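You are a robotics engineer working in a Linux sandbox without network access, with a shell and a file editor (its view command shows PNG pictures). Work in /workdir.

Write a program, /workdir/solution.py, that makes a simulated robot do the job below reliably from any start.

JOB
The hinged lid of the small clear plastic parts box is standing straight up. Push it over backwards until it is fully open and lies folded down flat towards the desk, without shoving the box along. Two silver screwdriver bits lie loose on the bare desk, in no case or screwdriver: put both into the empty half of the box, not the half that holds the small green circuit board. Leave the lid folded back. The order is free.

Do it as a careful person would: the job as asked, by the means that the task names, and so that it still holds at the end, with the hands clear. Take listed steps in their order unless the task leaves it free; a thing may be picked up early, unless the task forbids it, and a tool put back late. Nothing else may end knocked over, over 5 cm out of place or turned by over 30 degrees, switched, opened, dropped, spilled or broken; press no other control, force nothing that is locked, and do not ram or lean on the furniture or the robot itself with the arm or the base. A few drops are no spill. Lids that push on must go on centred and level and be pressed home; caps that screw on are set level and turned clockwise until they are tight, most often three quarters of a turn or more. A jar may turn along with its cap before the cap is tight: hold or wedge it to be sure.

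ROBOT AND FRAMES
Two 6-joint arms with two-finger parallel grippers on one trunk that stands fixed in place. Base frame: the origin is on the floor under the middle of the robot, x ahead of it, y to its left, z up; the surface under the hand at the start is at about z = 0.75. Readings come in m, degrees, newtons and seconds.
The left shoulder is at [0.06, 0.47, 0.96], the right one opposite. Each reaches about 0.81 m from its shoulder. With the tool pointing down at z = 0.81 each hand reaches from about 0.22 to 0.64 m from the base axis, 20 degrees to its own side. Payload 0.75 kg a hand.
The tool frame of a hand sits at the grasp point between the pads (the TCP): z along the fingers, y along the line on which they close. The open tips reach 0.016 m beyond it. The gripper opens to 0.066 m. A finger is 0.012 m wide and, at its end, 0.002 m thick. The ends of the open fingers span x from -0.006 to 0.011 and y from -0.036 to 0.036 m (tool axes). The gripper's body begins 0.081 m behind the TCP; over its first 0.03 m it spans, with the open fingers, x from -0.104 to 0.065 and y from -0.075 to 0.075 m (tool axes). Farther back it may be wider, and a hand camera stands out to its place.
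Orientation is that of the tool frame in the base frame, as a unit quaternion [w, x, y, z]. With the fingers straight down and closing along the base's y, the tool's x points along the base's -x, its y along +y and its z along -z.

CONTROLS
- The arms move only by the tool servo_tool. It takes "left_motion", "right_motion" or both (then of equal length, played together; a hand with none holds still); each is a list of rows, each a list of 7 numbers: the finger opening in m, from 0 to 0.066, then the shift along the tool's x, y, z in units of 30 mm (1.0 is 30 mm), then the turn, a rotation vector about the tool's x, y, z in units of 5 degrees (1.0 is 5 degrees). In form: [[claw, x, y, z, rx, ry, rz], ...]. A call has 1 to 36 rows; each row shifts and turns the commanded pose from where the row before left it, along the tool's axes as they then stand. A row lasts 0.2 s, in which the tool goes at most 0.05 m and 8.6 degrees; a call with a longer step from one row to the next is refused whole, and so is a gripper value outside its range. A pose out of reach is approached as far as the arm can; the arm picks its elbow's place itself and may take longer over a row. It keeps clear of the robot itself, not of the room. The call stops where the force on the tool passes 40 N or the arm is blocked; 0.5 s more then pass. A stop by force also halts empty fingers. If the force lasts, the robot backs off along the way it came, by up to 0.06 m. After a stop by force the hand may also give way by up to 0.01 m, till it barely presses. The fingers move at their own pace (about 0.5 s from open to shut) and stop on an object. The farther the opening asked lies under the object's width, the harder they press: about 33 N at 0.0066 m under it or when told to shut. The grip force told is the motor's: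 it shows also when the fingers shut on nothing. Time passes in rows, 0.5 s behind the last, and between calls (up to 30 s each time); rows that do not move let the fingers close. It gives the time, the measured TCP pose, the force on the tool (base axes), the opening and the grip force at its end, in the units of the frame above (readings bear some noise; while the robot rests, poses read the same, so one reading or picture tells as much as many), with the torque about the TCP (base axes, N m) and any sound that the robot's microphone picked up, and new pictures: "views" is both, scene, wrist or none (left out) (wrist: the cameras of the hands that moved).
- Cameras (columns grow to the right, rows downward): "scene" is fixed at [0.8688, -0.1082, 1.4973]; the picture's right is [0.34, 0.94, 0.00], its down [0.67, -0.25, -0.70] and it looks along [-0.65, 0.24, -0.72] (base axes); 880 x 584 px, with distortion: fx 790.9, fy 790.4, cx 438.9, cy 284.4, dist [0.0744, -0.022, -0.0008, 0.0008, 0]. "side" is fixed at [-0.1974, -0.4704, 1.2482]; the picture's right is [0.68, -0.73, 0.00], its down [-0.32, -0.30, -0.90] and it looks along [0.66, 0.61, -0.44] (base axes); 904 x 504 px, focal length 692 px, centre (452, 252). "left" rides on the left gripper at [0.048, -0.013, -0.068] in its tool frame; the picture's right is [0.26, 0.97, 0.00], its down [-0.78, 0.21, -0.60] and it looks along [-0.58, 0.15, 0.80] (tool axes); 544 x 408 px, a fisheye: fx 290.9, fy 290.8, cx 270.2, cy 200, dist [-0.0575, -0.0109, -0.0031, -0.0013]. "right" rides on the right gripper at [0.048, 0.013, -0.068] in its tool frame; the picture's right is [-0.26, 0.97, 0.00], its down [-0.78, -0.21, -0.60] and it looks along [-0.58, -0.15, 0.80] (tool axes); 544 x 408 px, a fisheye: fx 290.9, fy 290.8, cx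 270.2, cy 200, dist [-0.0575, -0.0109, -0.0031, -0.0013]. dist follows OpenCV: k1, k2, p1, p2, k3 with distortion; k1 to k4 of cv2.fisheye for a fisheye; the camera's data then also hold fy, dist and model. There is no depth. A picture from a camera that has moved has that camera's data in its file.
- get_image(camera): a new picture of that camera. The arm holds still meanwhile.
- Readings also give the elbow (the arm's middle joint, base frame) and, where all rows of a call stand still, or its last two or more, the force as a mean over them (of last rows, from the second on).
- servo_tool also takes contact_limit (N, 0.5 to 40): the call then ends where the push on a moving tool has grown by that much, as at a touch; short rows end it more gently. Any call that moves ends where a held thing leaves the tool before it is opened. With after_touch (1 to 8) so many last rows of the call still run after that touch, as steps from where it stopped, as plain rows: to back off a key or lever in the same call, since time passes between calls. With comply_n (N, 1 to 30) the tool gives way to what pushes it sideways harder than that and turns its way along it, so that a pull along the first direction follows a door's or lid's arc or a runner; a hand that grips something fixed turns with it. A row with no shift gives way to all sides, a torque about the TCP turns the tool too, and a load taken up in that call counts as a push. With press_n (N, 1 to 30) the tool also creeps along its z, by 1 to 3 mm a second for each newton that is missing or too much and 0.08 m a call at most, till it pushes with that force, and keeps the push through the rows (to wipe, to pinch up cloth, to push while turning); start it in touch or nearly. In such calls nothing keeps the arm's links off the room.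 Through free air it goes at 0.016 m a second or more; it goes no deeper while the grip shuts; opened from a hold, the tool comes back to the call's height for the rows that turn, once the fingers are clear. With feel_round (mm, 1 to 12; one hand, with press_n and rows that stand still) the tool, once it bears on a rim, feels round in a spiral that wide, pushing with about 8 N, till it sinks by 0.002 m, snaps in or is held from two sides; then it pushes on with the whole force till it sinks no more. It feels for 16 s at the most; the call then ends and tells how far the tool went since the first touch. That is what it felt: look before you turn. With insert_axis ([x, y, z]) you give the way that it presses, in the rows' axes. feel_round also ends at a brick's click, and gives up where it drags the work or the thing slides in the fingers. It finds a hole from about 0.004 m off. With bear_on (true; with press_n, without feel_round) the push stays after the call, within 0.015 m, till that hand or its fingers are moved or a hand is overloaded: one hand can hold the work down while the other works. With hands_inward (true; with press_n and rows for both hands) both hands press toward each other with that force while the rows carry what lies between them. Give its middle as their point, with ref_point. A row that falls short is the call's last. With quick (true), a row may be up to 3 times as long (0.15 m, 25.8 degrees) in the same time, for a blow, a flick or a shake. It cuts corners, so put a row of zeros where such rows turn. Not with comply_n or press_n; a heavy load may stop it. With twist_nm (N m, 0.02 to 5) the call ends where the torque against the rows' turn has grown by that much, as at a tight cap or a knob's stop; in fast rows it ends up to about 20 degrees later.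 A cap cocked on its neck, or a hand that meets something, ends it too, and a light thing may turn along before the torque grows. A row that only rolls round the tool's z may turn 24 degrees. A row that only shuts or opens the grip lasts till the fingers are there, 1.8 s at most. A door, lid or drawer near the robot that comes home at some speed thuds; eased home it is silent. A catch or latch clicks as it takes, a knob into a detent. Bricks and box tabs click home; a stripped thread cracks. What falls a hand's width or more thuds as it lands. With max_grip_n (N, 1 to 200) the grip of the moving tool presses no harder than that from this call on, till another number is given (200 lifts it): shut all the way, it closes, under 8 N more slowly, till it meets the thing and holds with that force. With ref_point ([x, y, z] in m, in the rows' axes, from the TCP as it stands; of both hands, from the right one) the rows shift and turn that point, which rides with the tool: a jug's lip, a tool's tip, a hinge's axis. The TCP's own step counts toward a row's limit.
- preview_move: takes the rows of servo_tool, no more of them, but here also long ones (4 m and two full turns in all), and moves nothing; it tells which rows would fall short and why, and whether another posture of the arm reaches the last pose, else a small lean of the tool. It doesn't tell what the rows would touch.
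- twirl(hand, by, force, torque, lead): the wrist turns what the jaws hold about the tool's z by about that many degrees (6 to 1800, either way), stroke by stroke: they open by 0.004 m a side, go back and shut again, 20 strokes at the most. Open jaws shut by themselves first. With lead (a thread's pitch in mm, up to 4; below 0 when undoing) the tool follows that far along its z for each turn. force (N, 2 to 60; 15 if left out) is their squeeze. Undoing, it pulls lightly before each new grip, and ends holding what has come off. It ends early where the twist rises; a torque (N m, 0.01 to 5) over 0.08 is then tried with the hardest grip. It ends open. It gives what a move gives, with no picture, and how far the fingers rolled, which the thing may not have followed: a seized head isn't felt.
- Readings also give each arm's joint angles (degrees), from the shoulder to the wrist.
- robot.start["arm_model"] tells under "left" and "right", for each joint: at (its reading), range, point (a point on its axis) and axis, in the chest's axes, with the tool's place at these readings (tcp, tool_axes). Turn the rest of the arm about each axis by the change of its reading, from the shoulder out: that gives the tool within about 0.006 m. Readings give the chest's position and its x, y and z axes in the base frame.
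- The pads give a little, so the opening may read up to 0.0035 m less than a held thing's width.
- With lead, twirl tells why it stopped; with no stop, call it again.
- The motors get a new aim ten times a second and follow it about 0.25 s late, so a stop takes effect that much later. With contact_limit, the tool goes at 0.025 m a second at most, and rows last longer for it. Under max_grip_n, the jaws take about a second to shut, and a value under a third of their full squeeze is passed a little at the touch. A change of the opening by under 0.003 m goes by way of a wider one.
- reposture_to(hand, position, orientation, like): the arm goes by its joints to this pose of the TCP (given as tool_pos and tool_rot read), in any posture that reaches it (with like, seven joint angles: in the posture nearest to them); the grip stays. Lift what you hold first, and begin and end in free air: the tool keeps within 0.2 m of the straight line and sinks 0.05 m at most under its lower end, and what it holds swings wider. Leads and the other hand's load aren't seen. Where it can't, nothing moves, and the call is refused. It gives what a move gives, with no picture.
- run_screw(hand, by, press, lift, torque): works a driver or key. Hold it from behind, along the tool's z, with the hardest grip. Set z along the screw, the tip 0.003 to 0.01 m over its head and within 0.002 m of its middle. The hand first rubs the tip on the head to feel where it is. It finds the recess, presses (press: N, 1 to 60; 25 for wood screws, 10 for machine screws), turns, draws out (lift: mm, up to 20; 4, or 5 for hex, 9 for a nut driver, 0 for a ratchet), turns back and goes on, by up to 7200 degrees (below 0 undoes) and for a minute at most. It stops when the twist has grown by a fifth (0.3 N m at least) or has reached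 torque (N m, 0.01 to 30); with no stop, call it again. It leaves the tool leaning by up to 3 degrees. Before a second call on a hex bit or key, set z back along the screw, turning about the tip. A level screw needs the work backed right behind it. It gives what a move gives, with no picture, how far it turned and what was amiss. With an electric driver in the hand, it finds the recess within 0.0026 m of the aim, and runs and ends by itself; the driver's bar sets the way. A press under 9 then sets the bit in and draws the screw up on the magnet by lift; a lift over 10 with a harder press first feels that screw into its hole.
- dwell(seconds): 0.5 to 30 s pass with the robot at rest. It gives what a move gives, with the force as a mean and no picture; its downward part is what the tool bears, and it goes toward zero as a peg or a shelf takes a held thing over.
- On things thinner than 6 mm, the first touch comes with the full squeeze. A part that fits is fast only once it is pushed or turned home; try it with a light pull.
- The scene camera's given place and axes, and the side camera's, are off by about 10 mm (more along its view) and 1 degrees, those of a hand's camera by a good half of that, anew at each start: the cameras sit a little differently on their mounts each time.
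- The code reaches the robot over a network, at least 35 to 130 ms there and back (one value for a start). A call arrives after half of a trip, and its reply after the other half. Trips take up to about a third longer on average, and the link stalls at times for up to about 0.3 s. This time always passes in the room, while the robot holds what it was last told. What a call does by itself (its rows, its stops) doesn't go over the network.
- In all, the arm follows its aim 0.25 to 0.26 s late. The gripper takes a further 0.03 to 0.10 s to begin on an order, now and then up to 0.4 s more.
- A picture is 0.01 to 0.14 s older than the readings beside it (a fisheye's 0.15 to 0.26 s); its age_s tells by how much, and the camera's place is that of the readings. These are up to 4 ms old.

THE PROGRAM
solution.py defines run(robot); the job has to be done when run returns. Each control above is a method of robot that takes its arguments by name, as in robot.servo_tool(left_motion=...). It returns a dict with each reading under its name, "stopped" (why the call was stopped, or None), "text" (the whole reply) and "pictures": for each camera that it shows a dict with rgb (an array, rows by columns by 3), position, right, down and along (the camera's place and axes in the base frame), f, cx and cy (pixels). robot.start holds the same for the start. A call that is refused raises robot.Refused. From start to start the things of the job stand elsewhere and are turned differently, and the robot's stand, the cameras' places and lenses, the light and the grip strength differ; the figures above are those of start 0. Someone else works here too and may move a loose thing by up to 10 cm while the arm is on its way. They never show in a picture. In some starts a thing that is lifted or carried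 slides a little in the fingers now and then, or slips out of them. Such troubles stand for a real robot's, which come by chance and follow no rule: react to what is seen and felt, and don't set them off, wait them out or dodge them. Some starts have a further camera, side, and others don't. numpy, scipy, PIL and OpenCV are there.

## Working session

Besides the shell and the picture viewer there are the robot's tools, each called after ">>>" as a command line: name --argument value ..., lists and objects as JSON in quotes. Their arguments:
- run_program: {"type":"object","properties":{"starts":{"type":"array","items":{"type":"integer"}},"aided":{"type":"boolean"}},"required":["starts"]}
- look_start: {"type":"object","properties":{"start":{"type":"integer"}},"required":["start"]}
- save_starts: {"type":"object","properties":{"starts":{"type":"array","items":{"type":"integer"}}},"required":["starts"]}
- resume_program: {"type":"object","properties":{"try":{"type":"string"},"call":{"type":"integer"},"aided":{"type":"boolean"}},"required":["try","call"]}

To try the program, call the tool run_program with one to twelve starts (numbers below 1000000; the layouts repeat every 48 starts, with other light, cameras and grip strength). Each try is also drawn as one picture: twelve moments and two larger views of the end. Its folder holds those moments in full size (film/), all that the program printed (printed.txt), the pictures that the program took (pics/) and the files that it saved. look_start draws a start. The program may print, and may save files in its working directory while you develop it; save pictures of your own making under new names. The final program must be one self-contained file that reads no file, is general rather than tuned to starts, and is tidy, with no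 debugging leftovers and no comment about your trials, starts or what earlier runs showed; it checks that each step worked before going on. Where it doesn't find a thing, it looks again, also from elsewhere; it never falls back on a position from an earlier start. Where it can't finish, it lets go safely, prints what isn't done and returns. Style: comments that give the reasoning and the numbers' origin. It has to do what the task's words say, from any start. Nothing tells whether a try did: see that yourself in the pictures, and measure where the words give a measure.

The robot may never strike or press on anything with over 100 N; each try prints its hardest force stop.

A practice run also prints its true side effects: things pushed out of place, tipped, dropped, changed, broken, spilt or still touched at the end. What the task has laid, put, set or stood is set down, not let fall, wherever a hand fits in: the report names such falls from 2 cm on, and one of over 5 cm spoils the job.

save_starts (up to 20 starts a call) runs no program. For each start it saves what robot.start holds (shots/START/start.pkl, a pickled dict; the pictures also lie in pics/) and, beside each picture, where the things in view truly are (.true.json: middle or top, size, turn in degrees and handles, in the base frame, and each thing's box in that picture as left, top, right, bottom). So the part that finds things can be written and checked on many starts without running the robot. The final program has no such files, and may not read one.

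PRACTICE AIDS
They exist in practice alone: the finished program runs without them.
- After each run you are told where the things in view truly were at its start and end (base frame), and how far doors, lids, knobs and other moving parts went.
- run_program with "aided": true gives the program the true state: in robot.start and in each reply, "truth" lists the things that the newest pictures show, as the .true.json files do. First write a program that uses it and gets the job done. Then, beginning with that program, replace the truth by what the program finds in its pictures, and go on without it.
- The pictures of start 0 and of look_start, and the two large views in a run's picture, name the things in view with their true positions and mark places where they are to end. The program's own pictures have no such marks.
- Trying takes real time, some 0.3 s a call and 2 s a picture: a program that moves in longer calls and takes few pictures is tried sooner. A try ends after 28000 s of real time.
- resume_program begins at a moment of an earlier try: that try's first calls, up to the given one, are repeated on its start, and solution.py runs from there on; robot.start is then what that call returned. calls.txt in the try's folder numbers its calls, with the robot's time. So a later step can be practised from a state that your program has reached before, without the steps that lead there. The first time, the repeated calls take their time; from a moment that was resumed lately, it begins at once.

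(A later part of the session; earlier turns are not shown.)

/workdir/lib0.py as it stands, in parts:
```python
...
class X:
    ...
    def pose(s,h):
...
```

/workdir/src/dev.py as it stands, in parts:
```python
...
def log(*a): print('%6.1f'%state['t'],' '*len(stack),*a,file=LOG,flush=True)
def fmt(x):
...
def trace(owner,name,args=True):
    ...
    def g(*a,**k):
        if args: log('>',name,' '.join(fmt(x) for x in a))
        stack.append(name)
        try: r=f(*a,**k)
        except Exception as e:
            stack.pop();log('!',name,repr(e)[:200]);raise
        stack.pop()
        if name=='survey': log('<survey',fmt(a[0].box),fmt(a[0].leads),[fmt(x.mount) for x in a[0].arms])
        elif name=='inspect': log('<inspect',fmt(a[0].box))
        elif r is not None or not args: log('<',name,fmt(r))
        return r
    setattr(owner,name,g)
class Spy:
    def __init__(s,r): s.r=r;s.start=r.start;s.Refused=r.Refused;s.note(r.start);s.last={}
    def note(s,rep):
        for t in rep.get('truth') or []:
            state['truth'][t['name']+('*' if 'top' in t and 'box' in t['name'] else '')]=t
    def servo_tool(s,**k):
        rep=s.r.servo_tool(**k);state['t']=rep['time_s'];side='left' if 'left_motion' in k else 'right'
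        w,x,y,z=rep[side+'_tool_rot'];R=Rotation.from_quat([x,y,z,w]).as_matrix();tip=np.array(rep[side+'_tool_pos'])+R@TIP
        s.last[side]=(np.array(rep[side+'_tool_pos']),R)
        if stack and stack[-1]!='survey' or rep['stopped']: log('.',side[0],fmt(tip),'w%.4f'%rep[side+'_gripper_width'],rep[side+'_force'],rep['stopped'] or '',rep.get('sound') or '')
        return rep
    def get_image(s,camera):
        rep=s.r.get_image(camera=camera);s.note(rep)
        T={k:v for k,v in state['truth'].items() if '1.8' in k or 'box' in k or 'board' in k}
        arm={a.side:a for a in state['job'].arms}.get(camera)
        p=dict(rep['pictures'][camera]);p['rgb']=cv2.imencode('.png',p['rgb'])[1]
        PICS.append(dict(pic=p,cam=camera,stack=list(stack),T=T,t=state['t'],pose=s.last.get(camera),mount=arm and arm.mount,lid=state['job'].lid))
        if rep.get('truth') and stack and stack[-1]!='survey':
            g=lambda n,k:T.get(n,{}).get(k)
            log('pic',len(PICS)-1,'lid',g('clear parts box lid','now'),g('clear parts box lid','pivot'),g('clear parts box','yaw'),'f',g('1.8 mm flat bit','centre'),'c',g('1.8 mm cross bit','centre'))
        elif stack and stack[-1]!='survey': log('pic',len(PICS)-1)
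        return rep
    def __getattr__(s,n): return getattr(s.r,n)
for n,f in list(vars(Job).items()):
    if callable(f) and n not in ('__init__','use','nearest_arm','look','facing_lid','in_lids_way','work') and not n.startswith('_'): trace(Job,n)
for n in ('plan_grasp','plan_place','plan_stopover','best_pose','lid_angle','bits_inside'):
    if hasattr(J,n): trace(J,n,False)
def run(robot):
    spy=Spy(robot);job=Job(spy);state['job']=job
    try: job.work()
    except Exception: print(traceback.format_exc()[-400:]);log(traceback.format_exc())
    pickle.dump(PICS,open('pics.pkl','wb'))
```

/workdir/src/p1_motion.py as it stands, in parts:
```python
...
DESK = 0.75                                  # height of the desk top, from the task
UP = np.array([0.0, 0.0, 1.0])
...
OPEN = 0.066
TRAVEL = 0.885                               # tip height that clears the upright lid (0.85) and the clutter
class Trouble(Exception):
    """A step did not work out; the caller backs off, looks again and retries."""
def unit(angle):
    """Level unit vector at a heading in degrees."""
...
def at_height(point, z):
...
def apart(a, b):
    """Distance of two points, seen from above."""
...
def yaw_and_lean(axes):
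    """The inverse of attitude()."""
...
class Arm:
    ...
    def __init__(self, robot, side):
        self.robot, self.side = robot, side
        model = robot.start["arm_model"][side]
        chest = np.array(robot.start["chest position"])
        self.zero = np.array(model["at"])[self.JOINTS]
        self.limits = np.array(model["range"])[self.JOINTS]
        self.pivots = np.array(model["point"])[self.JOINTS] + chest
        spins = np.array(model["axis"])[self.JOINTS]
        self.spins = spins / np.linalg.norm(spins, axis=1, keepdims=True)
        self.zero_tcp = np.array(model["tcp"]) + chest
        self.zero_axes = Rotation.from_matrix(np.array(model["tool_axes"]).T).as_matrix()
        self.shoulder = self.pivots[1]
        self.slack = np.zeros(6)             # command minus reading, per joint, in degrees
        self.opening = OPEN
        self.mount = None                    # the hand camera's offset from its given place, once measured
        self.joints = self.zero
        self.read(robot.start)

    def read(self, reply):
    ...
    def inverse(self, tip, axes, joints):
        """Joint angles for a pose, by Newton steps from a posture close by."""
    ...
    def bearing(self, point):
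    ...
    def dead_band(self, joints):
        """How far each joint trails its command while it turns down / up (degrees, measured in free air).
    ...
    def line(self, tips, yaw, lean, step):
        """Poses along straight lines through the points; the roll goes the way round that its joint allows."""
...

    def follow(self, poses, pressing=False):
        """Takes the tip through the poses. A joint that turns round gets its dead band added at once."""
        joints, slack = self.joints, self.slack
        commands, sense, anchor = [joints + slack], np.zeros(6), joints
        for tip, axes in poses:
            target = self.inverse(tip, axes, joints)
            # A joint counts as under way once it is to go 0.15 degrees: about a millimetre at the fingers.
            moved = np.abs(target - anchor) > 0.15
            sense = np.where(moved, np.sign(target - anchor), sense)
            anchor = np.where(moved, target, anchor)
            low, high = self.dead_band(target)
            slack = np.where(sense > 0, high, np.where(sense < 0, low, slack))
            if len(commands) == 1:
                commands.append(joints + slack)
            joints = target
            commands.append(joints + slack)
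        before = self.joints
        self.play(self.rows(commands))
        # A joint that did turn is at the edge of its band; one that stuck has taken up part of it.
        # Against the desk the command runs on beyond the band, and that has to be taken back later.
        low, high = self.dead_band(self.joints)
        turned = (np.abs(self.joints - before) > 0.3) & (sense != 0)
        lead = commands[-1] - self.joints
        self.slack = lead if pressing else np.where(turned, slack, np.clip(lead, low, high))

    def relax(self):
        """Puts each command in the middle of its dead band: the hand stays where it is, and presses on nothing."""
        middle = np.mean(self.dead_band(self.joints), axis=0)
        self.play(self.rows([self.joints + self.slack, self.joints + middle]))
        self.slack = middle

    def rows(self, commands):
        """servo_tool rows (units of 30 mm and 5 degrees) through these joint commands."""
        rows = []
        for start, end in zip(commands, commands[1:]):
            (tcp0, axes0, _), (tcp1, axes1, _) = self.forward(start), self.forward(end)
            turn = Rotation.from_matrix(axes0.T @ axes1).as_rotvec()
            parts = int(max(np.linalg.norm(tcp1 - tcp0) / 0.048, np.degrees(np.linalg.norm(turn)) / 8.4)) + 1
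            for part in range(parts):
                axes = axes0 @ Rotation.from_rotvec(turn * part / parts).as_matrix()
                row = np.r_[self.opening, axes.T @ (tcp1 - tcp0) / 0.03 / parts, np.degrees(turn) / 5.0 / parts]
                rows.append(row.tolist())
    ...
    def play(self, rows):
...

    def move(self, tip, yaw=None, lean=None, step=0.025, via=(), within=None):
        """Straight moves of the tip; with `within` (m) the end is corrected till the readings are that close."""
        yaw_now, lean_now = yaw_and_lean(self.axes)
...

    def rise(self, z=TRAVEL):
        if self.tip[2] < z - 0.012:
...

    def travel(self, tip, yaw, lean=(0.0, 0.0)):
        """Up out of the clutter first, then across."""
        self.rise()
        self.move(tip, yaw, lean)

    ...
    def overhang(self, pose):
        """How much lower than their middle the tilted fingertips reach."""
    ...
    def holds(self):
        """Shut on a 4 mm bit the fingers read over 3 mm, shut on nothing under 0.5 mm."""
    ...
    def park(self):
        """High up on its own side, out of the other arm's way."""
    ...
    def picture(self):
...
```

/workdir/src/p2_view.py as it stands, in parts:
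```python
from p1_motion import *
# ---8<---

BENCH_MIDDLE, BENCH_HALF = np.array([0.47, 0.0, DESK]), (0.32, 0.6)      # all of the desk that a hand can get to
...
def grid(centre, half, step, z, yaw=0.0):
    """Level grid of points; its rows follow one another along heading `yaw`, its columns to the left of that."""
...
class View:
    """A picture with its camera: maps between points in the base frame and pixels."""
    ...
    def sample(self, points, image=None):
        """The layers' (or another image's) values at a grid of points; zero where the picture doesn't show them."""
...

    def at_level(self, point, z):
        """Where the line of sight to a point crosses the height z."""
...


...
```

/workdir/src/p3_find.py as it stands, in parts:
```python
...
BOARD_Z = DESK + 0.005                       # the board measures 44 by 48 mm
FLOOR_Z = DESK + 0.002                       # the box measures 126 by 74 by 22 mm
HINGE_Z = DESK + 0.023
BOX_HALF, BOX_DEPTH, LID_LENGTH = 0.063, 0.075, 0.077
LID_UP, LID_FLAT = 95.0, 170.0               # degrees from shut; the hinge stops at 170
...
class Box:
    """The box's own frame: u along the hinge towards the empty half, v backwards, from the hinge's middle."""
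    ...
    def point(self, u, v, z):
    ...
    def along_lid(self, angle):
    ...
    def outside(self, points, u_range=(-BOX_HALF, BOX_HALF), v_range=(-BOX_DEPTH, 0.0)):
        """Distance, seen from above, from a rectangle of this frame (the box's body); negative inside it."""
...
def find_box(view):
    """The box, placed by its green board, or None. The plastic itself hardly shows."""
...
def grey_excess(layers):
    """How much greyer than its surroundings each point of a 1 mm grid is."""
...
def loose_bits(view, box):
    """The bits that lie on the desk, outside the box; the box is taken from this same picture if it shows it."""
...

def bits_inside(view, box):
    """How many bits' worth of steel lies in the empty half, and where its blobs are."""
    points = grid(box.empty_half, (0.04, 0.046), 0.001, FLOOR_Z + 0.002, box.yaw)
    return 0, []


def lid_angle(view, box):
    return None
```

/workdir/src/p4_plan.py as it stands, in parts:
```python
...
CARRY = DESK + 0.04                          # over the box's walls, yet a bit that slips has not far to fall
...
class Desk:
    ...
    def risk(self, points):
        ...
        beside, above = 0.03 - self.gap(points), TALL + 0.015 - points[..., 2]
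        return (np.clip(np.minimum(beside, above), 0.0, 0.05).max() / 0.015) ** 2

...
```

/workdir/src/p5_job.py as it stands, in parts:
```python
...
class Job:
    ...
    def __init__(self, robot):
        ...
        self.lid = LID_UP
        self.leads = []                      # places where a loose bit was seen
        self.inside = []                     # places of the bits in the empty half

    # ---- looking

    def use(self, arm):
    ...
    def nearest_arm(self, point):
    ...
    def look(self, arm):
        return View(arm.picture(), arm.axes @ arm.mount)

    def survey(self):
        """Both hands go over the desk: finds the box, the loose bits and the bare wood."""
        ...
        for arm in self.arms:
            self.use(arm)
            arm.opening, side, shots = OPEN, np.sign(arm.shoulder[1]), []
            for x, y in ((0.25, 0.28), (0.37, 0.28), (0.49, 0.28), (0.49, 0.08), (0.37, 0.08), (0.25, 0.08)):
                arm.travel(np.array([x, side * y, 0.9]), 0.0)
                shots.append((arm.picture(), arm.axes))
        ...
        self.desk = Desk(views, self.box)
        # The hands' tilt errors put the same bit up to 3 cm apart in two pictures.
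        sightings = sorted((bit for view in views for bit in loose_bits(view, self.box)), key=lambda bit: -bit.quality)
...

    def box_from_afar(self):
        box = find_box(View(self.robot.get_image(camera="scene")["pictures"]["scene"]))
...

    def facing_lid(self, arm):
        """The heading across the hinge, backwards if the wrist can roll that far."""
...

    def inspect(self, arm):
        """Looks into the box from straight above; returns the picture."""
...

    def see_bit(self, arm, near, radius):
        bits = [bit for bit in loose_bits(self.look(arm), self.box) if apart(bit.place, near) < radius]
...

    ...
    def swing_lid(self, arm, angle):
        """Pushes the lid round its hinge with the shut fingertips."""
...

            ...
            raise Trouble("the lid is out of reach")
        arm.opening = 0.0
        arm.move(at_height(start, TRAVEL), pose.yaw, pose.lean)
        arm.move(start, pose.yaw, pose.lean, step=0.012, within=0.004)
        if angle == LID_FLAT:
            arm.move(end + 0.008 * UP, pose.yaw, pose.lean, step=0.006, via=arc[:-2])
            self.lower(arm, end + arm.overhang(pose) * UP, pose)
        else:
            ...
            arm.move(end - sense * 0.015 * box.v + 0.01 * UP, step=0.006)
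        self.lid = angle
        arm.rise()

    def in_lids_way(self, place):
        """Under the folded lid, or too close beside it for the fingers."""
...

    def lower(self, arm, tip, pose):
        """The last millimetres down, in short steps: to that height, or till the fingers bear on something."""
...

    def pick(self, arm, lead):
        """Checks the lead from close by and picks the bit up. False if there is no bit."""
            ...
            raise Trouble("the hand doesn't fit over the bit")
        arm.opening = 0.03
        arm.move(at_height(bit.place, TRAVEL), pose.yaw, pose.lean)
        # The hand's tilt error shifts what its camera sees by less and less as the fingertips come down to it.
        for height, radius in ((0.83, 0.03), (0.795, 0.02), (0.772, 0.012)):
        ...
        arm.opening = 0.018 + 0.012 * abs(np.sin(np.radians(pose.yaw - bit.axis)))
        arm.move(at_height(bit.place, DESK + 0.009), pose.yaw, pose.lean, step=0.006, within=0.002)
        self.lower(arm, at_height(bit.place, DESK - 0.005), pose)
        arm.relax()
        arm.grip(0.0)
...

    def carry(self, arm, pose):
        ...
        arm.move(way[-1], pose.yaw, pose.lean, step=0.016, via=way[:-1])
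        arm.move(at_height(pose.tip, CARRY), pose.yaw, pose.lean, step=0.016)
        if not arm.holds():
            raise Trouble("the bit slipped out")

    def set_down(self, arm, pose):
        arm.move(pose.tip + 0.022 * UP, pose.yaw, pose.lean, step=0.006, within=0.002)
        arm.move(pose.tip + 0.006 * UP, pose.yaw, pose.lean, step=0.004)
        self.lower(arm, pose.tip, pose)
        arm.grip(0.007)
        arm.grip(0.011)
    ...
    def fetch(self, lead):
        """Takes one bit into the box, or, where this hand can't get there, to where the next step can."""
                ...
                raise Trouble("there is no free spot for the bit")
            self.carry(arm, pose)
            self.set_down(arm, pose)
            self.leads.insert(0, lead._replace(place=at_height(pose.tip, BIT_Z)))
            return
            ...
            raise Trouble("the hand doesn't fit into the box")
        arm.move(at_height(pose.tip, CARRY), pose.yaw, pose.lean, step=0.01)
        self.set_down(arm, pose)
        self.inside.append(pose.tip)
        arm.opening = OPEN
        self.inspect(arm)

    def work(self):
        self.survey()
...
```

View /workdir/tmp/a.png

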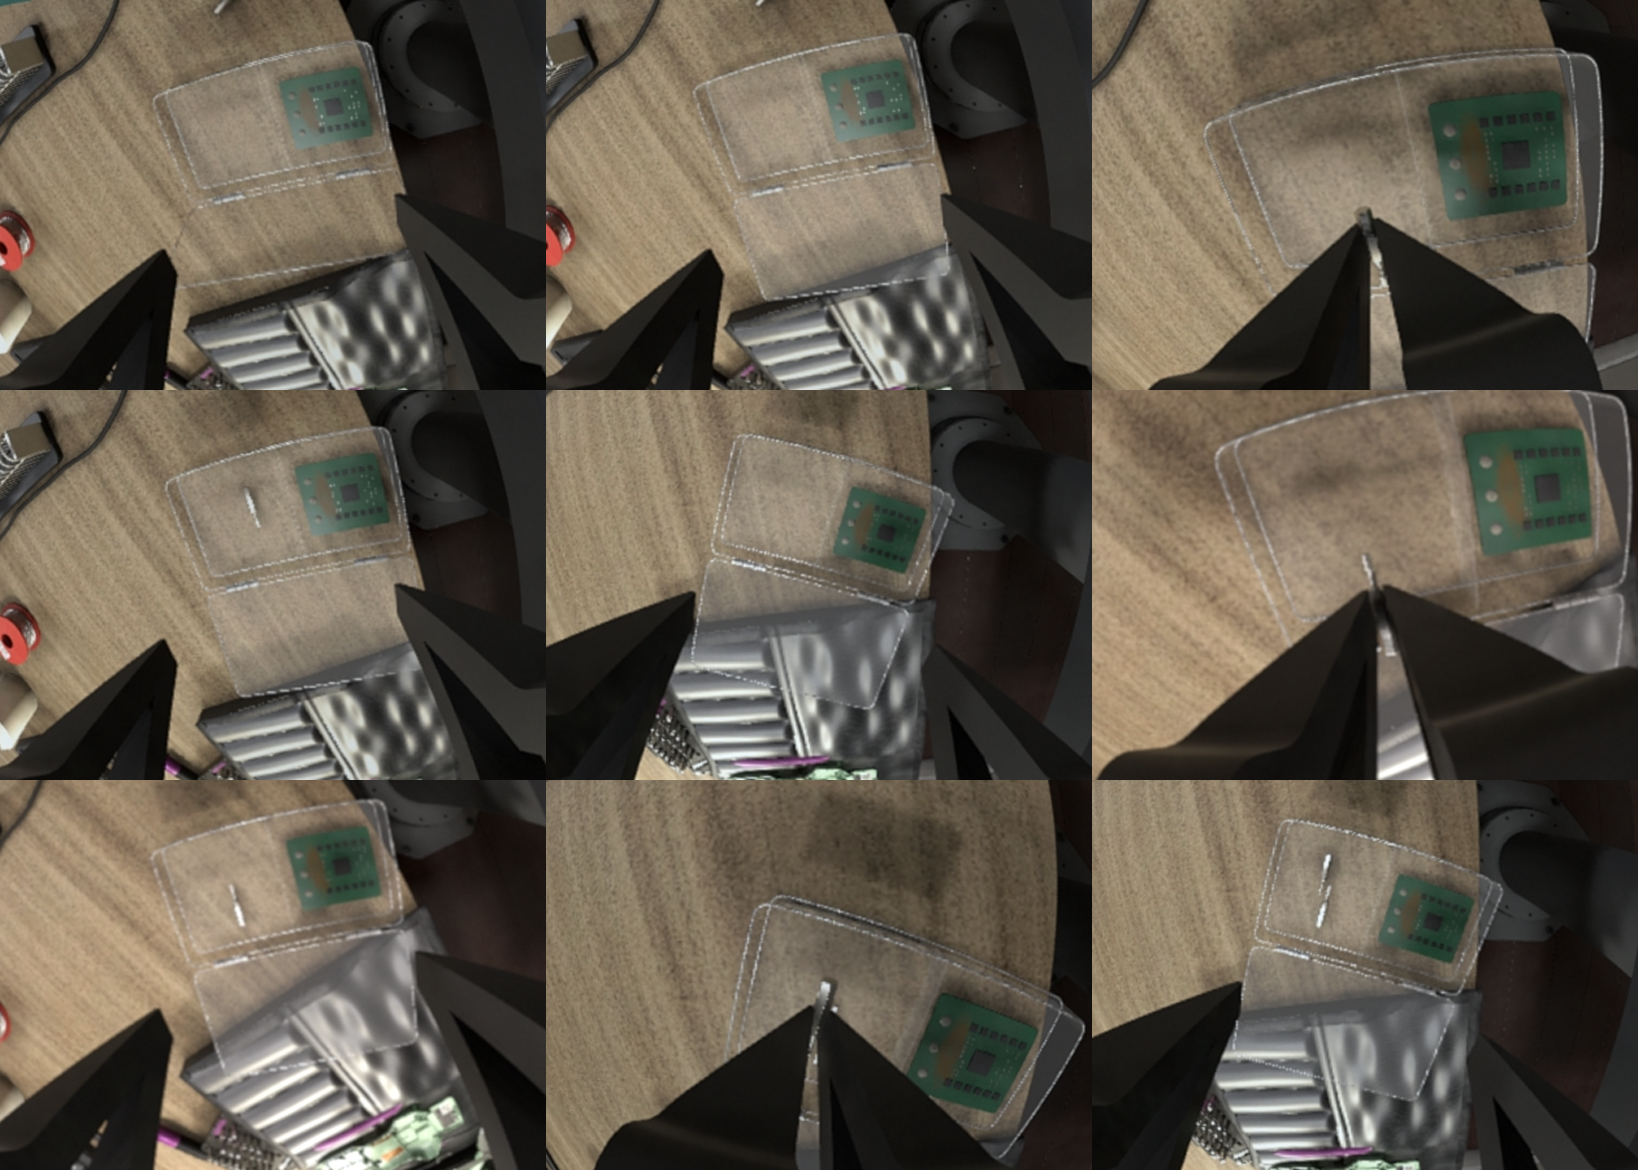

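```bash
cd /workdir && python - <<'E'
def sub(path,old,new,n=1):
    s=open(path).read();assert s.count(old)>=1,(path,old);open(path,'w').write(s.replace(old,new))
p='src/p1_motion.py'
sub(p,'''    def follow(self, poses, pressing=False):''','''    def follow(self, poses):''')
s=open(p).read()
a=s.index('        # Against the desk the command');b=s.index('    def relax(')
s=s[:a]+'''        low, high = self.dead_band(self.joints)
        turned = (np.abs(self.joints - before) > 0.3) & (sense != 0)
        self.slack = np.where(turned, slack, np.clip(commands[-1] - self.joints, low, high))

    def lower(self, z):
        """Goes on from a descent in steps of 2 mm: to the height z, or till the fingers bear on something.

        Friction alone makes the hand trail and shows as force, so a touch is when both grow (2 N a millimetre).
        """
        top, sliding, sunk = self.tip[2], max(self.force[2], 4.0), 0.0
        while self.tip[2] > z + 0.0005:
            depth = np.clip(self.tip[2] - z, 0.001, 0.002)
            command = self.joints + self.slack
            deeper = self.inverse(self.tip - depth * UP, self.axes, self.joints) + self.slack
            self.play(self.rows([command, deeper]))
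            self.slack, sunk = deeper - self.joints, sunk + depth
            behind = sunk - (top - self.tip[2])
            if behind > 0.007 or behind > 0.0015 and self.force[2] > sliding + 3.0:
                break

'''+s[b:]
a=s.index('    def move(');b=s.index('    def rise(')
s=s[:a]+'''    def move(self, tip, yaw=None, lean=None, step=0.025, via=()):
        """Takes the tip along straight lines, `step` metres a row."""
        yaw_now, lean_now = yaw_and_lean(self.axes)
        self.follow(self.line([*via, tip], yaw_now if yaw is None else yaw,
                              lean_now if lean is None else np.array(lean, float), step))

'''+s[b:]
s=s.replace('''    def travel(self, tip, yaw, lean=(0.0, 0.0)):
        """Up out of the clutter first, then across."""
        self.rise()
''','''    def travel(self, tip, yaw, lean=(0.0, 0.0), opening=OPEN):
        """Up out of the clutter first; the fingers change their opening only on the way across."""
        self.rise()
        self.opening = 0.0 if self.holds() else opening
''')
s=s.replace('''        self.joints = self.zero
        self.read(robot.start)''','''        self.tilt = np.zeros(3)              # the hand's true attitude against the read one, seen along the arm
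        self.joints = self.zero
        self.read(robot.start)''')
open(p,'w').write(s)

p='src/p2_view.py'
sub(p,'''    def at_level(self, point, z):''','''    def turned(self, pivot, turn):
        """The same picture, its camera turned about a point."""
        view = copy.copy(self)
        view.place, view.axes = pivot + turn.apply(self.place - pivot), turn.apply(self.axes)
        return view

    def at_level(self, point, z):''')
sub(p,'from p1_motion import *\n','from p1_motion import *\nimport copy\n')

p='src/p3_find.py'
s=open(p).read()
s=s[:s.index('def bits_inside')]+'''def bits_inside(view, box):
    """Places of the bits in the empty half. Two that touch make one blob, so they are counted by its area."""
    points = grid(box.empty_half, (0.045, 0.05), 0.001, FLOOR_Z + 0.002, box.yaw)
    excess = grey_excess(view.sample(points))
    # The box's edges show as grey lines too, but a millimetre wide.
    thick = cv2.morphologyEx(excess, cv2.MORPH_OPEN, cv2.getStructuringElement(cv2.MORPH_CROSS, (3, 3)))
    floor = box.outside(points, (0.003, BOX_HALF - 0.003), (0.003 - BOX_DEPTH, -0.003)) < 0
    count, labels = cv2.connectedComponents(((thick > 0.055) & floor).astype(np.uint8))
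    found = []
    for label in range(1, count):
        blob = labels == label
        peak = np.percentile(thick[blob], 90)
        area = (blob & (thick > 0.45 * peak)).sum()
        if peak > 0.08 and area > 30:
            found += [points[blob].mean(axis=0)] * (2 if area > 150 else 1)
    return found


def lid_scores(views, box, angles):
    scores = np.zeros((len(angles), 3))
    for view in views:
        shade = view.layers[..., 0] + 0.5 * np.log(view.layers[..., 3] + 20.0)
        lines = np.clip(cv2.GaussianBlur(shade, (0, 0), 0.7) - cv2.GaussianBlur(shade, (0, 0), 2.0), -0.03, 0.03)
        slides, shares = np.arange(-0.003, 0.0031, 0.0005)[:, None, None], np.linspace(0.0, 1.0, 60)[None, :, None]
        for index, angle in enumerate(angles):
            along = box.along_lid(angle)
            edges = [(LID_LENGTH + slides) * along + (2 * shares - 1) * (BOX_HALF - 0.004) * box.u]
            edges += [(0.012 + shares * (LID_LENGTH - 0.016)) * along + side * (BOX_HALF + slides) * box.u for side in (-1, 1)]
            scores[index] += [view.sample(box.hinge + edge, lines).mean(axis=1).max() for edge in edges]
    return scores / len(views)


def lid_angle(views, box):
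    """The angle at which the lid's three free edges best match thin bright lines in the pictures."""
    angles = np.arange(46.0, 181.0, 2.0)
    return angles[lid_scores(views, box, angles).sum(axis=1).argmax()]
'''
open(p,'w').write(s)

p='src/p4_plan.py'
sub(p,'''        return (np.clip(np.minimum(beside, above), 0.0, 0.05).max() / 0.015) ** 2''','''        depths = np.clip(np.minimum(beside, above), 0.0, 0.04) / 0.01
        return depths.max() ** 2 + 0.25 * np.sum(depths ** 2)''')

p='src/p5_job.py'
s=open(p).read()
s=s.replace('''        return View(arm.picture(), arm.axes @ arm.mount)
''','''        turn = Rotation.from_rotvec(Rotation.from_euler("z", arm.bearing(arm.tip), degrees=True).apply(arm.tilt))
        return View(arm.picture(), arm.axes @ arm.mount).turned(arm.tip, turn)
''')
s=s.replace('''            arm.opening, side, shots = OPEN, np.sign(arm.shoulder[1]), []''','''            side, shots = np.sign(arm.shoulder[1]), []''')
a=s.index('    def inspect(');b=s.index('    def see_bit(')
s=s[:a]+'''    def over_box(self, arm):
        """Brings the hand over the box and finds the box from there."""
        self.use(arm)
        for _ in range(4):
            spot = self.box.point(0.0, -0.032, TRAVEL)
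            arm.travel(spot, self.facing_lid(arm))
            view = self.look(arm)
            box = find_box(view)
            self.box = box or self.box_from_afar()
            if box and apart(box.point(0.0, -0.032, TRAVEL), spot) < 0.025:
                return view
        raise Trouble("the box doesn't show from above")

    def inspect(self, arm):
        """Measures the box's place, the lid's angle and what lies in the empty half.

        The hand is tilted by up to 6 degrees against its readings, which shifts the board by 14 mm from up
        here, and by more from higher up. The tilt is the turn that makes the two heights agree.
        """
        low, low_tip = self.over_box(arm), arm.tip
        arm.move(low_tip + 0.065 * UP)
        high = self.look(arm)
        again = find_box(high)
        if again is None or apart(again.board, self.box.board) > 0.02:
            raise Trouble("the box doesn't show in the same place twice")
        sights = [(low, low_tip, self.box.board), (high, arm.tip, again.board)]

        def board_places(tilt):
            turn = Rotation.from_rotvec([*tilt, 0.0])
            return [view.turned(tip, turn).at_level(tip + turn.apply(board - tip), BOARD_Z) for view, tip, board in sights]

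        tilt = least_squares(lambda tilt: np.subtract(*board_places(tilt))[:2], [0.0, 0.0], bounds=(-0.15, 0.15)).x
        arm.tilt = arm.tilt + Rotation.from_euler("z", -arm.bearing(arm.tip), degrees=True).apply([*tilt, 0.0])
        views = [view.turned(tip, Rotation.from_rotvec([*tilt, 0.0])) for view, tip, _ in sights]
        self.box = find_box(views[0]) or Box(board_places(tilt)[0], self.box.yaw)
        self.inside = bits_inside(views[0], self.box)
        self.note(loose_bits(views[0], self.box))
        return lid_angle(views, self.box)

    def note(self, bits):
        """Adds sightings to the leads. The hands' tilt errors put the same bit up to 3 cm apart in two pictures."""
        for bit in sorted(bits, key=lambda bit: -bit.quality):
            if all(apart(bit.place, lead.place) > 0.03 for lead in self.leads):
                self.leads.append(bit)
        self.leads.sort(key=lambda lead: -lead.quality)

'''+s[b:]
a=s.index("        # The hands' tilt errors put");b=s.index('    def box_from_afar')
s=s[:a]+'''        self.leads = []
        self.note([bit for view in views for bit in loose_bits(view, self.box) if np.linalg.norm(bit.place - view.place) < 0.31])

'''+s[b:]
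s=s.replace('''        arm.opening = 0.0
        arm.move(at_height(start, TRAVEL), pose.yaw, pose.lean)
        arm.move(start, pose.yaw, pose.lean, step=0.012, within=0.004)
''','''        arm.travel(at_height(start, TRAVEL), pose.yaw, pose.lean, opening=0.0)
        arm.move(start, pose.yaw, pose.lean, step=0.012)
''')
s=s.replace('''            self.lower(arm, end + arm.overhang(pose) * UP, pose)''','''            arm.lower(end[2] + arm.overhang(pose))''')
s=s.replace('''        self.lid = angle
        arm.rise()
''','''        self.lid = angle
        self.inspect(arm)
''')
a=s.index('    def lower(');b=s.index('    def pick(')
s=s[:a]+s[b:]
s=s.replace('''        self.use(arm)
        arm.opening = OPEN
        arm.travel(at_height(lead''','''        self.use(arm)
        if self.lid < LID_FLAT:
            self.inspect(arm)
        arm.travel(at_height(lead''')
s=s.replace('''        arm.opening = 0.03
        arm.move(at_height(bit.place, TRAVEL), pose.yaw, pose.lean)
''','''        arm.travel(at_height(bit.place, TRAVEL), pose.yaw, pose.lean, opening=0.03)
''')
s=s.replace('''        arm.move(at_height(bit.place, DESK + 0.009), pose.yaw, pose.lean, step=0.006, within=0.002)
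        self.lower(arm, at_height(bit.place, DESK - 0.005), pose)
''','''        arm.move(at_height(bit.place, DESK + 0.007), pose.yaw, pose.lean, step=0.003, via=[at_height(bit.place, DESK + 0.016)])
        arm.lower(DESK - 0.006)
''')
s=s.replace('''        arm.move(pose.tip + 0.022 * UP, pose.yaw, pose.lean, step=0.006, within=0.002)
        arm.move(pose.tip + 0.006 * UP, pose.yaw, pose.lean, step=0.004)
        self.lower(arm, pose.tip, pose)
''','''        arm.move(pose.tip + 0.005 * UP, pose.yaw, pose.lean, step=0.004, via=[pose.tip + 0.028 * UP])
        arm.lower(pose.tip[2])
''')
s=s.replace('''        arm.move(at_height(pose.tip, CARRY), pose.yaw, pose.lean, step=0.016)
        if not''','''        if not low:
            arm.move(at_height(pose.tip, CARRY), pose.yaw, pose.lean, step=0.016)
        if not''')
s=s.replace('''        arm.move(at_height(pose.tip, CARRY), pose.yaw, pose.lean, step=0.01)
        self.set_down(arm, pose)
        self.inside.append(pose.tip)
        arm.opening = OPEN
''','''        self.set_down(arm, pose)
''')
s=s.replace('''        self.carry(arm, pose)
        box = find_box''','''        self.carry(arm, pose._replace(tip=self.box.point(0.022, -0.038, CARRY) + 0.012 * unit(pose.yaw)))
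        box = find_box''')
a=s.index('    def work(')
s=s[:a]+'''    def step(self):
        """Does the next thing. The lid comes first, unless it would come down over a bit."""
        in_the_way = [lead for lead in self.leads if self.lid < LID_FLAT and self.in_lids_way(lead.place)]
        if self.desk is None or self.lid == LID_FLAT and not self.leads:
            self.survey()
            self.inspect(self.nearest_arm(self.box.hinge))
        elif self.lid < LID_FLAT and not in_the_way:
            self.swing_lid(self.nearest_arm(self.box.point(0.0, 0.02, HINGE_Z)), LID_FLAT)
        else:
            lead = (in_the_way or self.leads)[0]
            self.leads = [other for other in self.leads if other is not lead]
            self.fetch(lead)

    def work(self):
        for _ in range(14):
            if len(self.inside) >= 2 and self.lid == LID_FLAT:
                break
            try:
                self.step()
            except Trouble as trouble:
                print(f"{trouble}; looking again")
                self.desk = None
        for arm in self.arms:
            arm.park()
'''
open(p,'w').write(s)
sub('src/dev.py',"'in_lids_way','work')","'in_lids_way','work','note','step','over_box')")
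sub('src/dev.py',"log('<inspect',fmt(a[0].box))","log('<inspect',fmt(a[0].box),'lid',r,'tilt',np.degrees(a[1].tilt[:2]).round(1),'inside',fmt(a[0].inside))")
sub('src/dev.py',",'lid_angle','bits_inside')",")")
sub('src/dev.py',"class Spy:","trace(Arm,'lower')\nclass Spy:")
sub('src/dev.py',"print(traceback.format_exc()[-400:])","print(traceback.format_exc()[-200:])")
E
```

```text
(no output)
```

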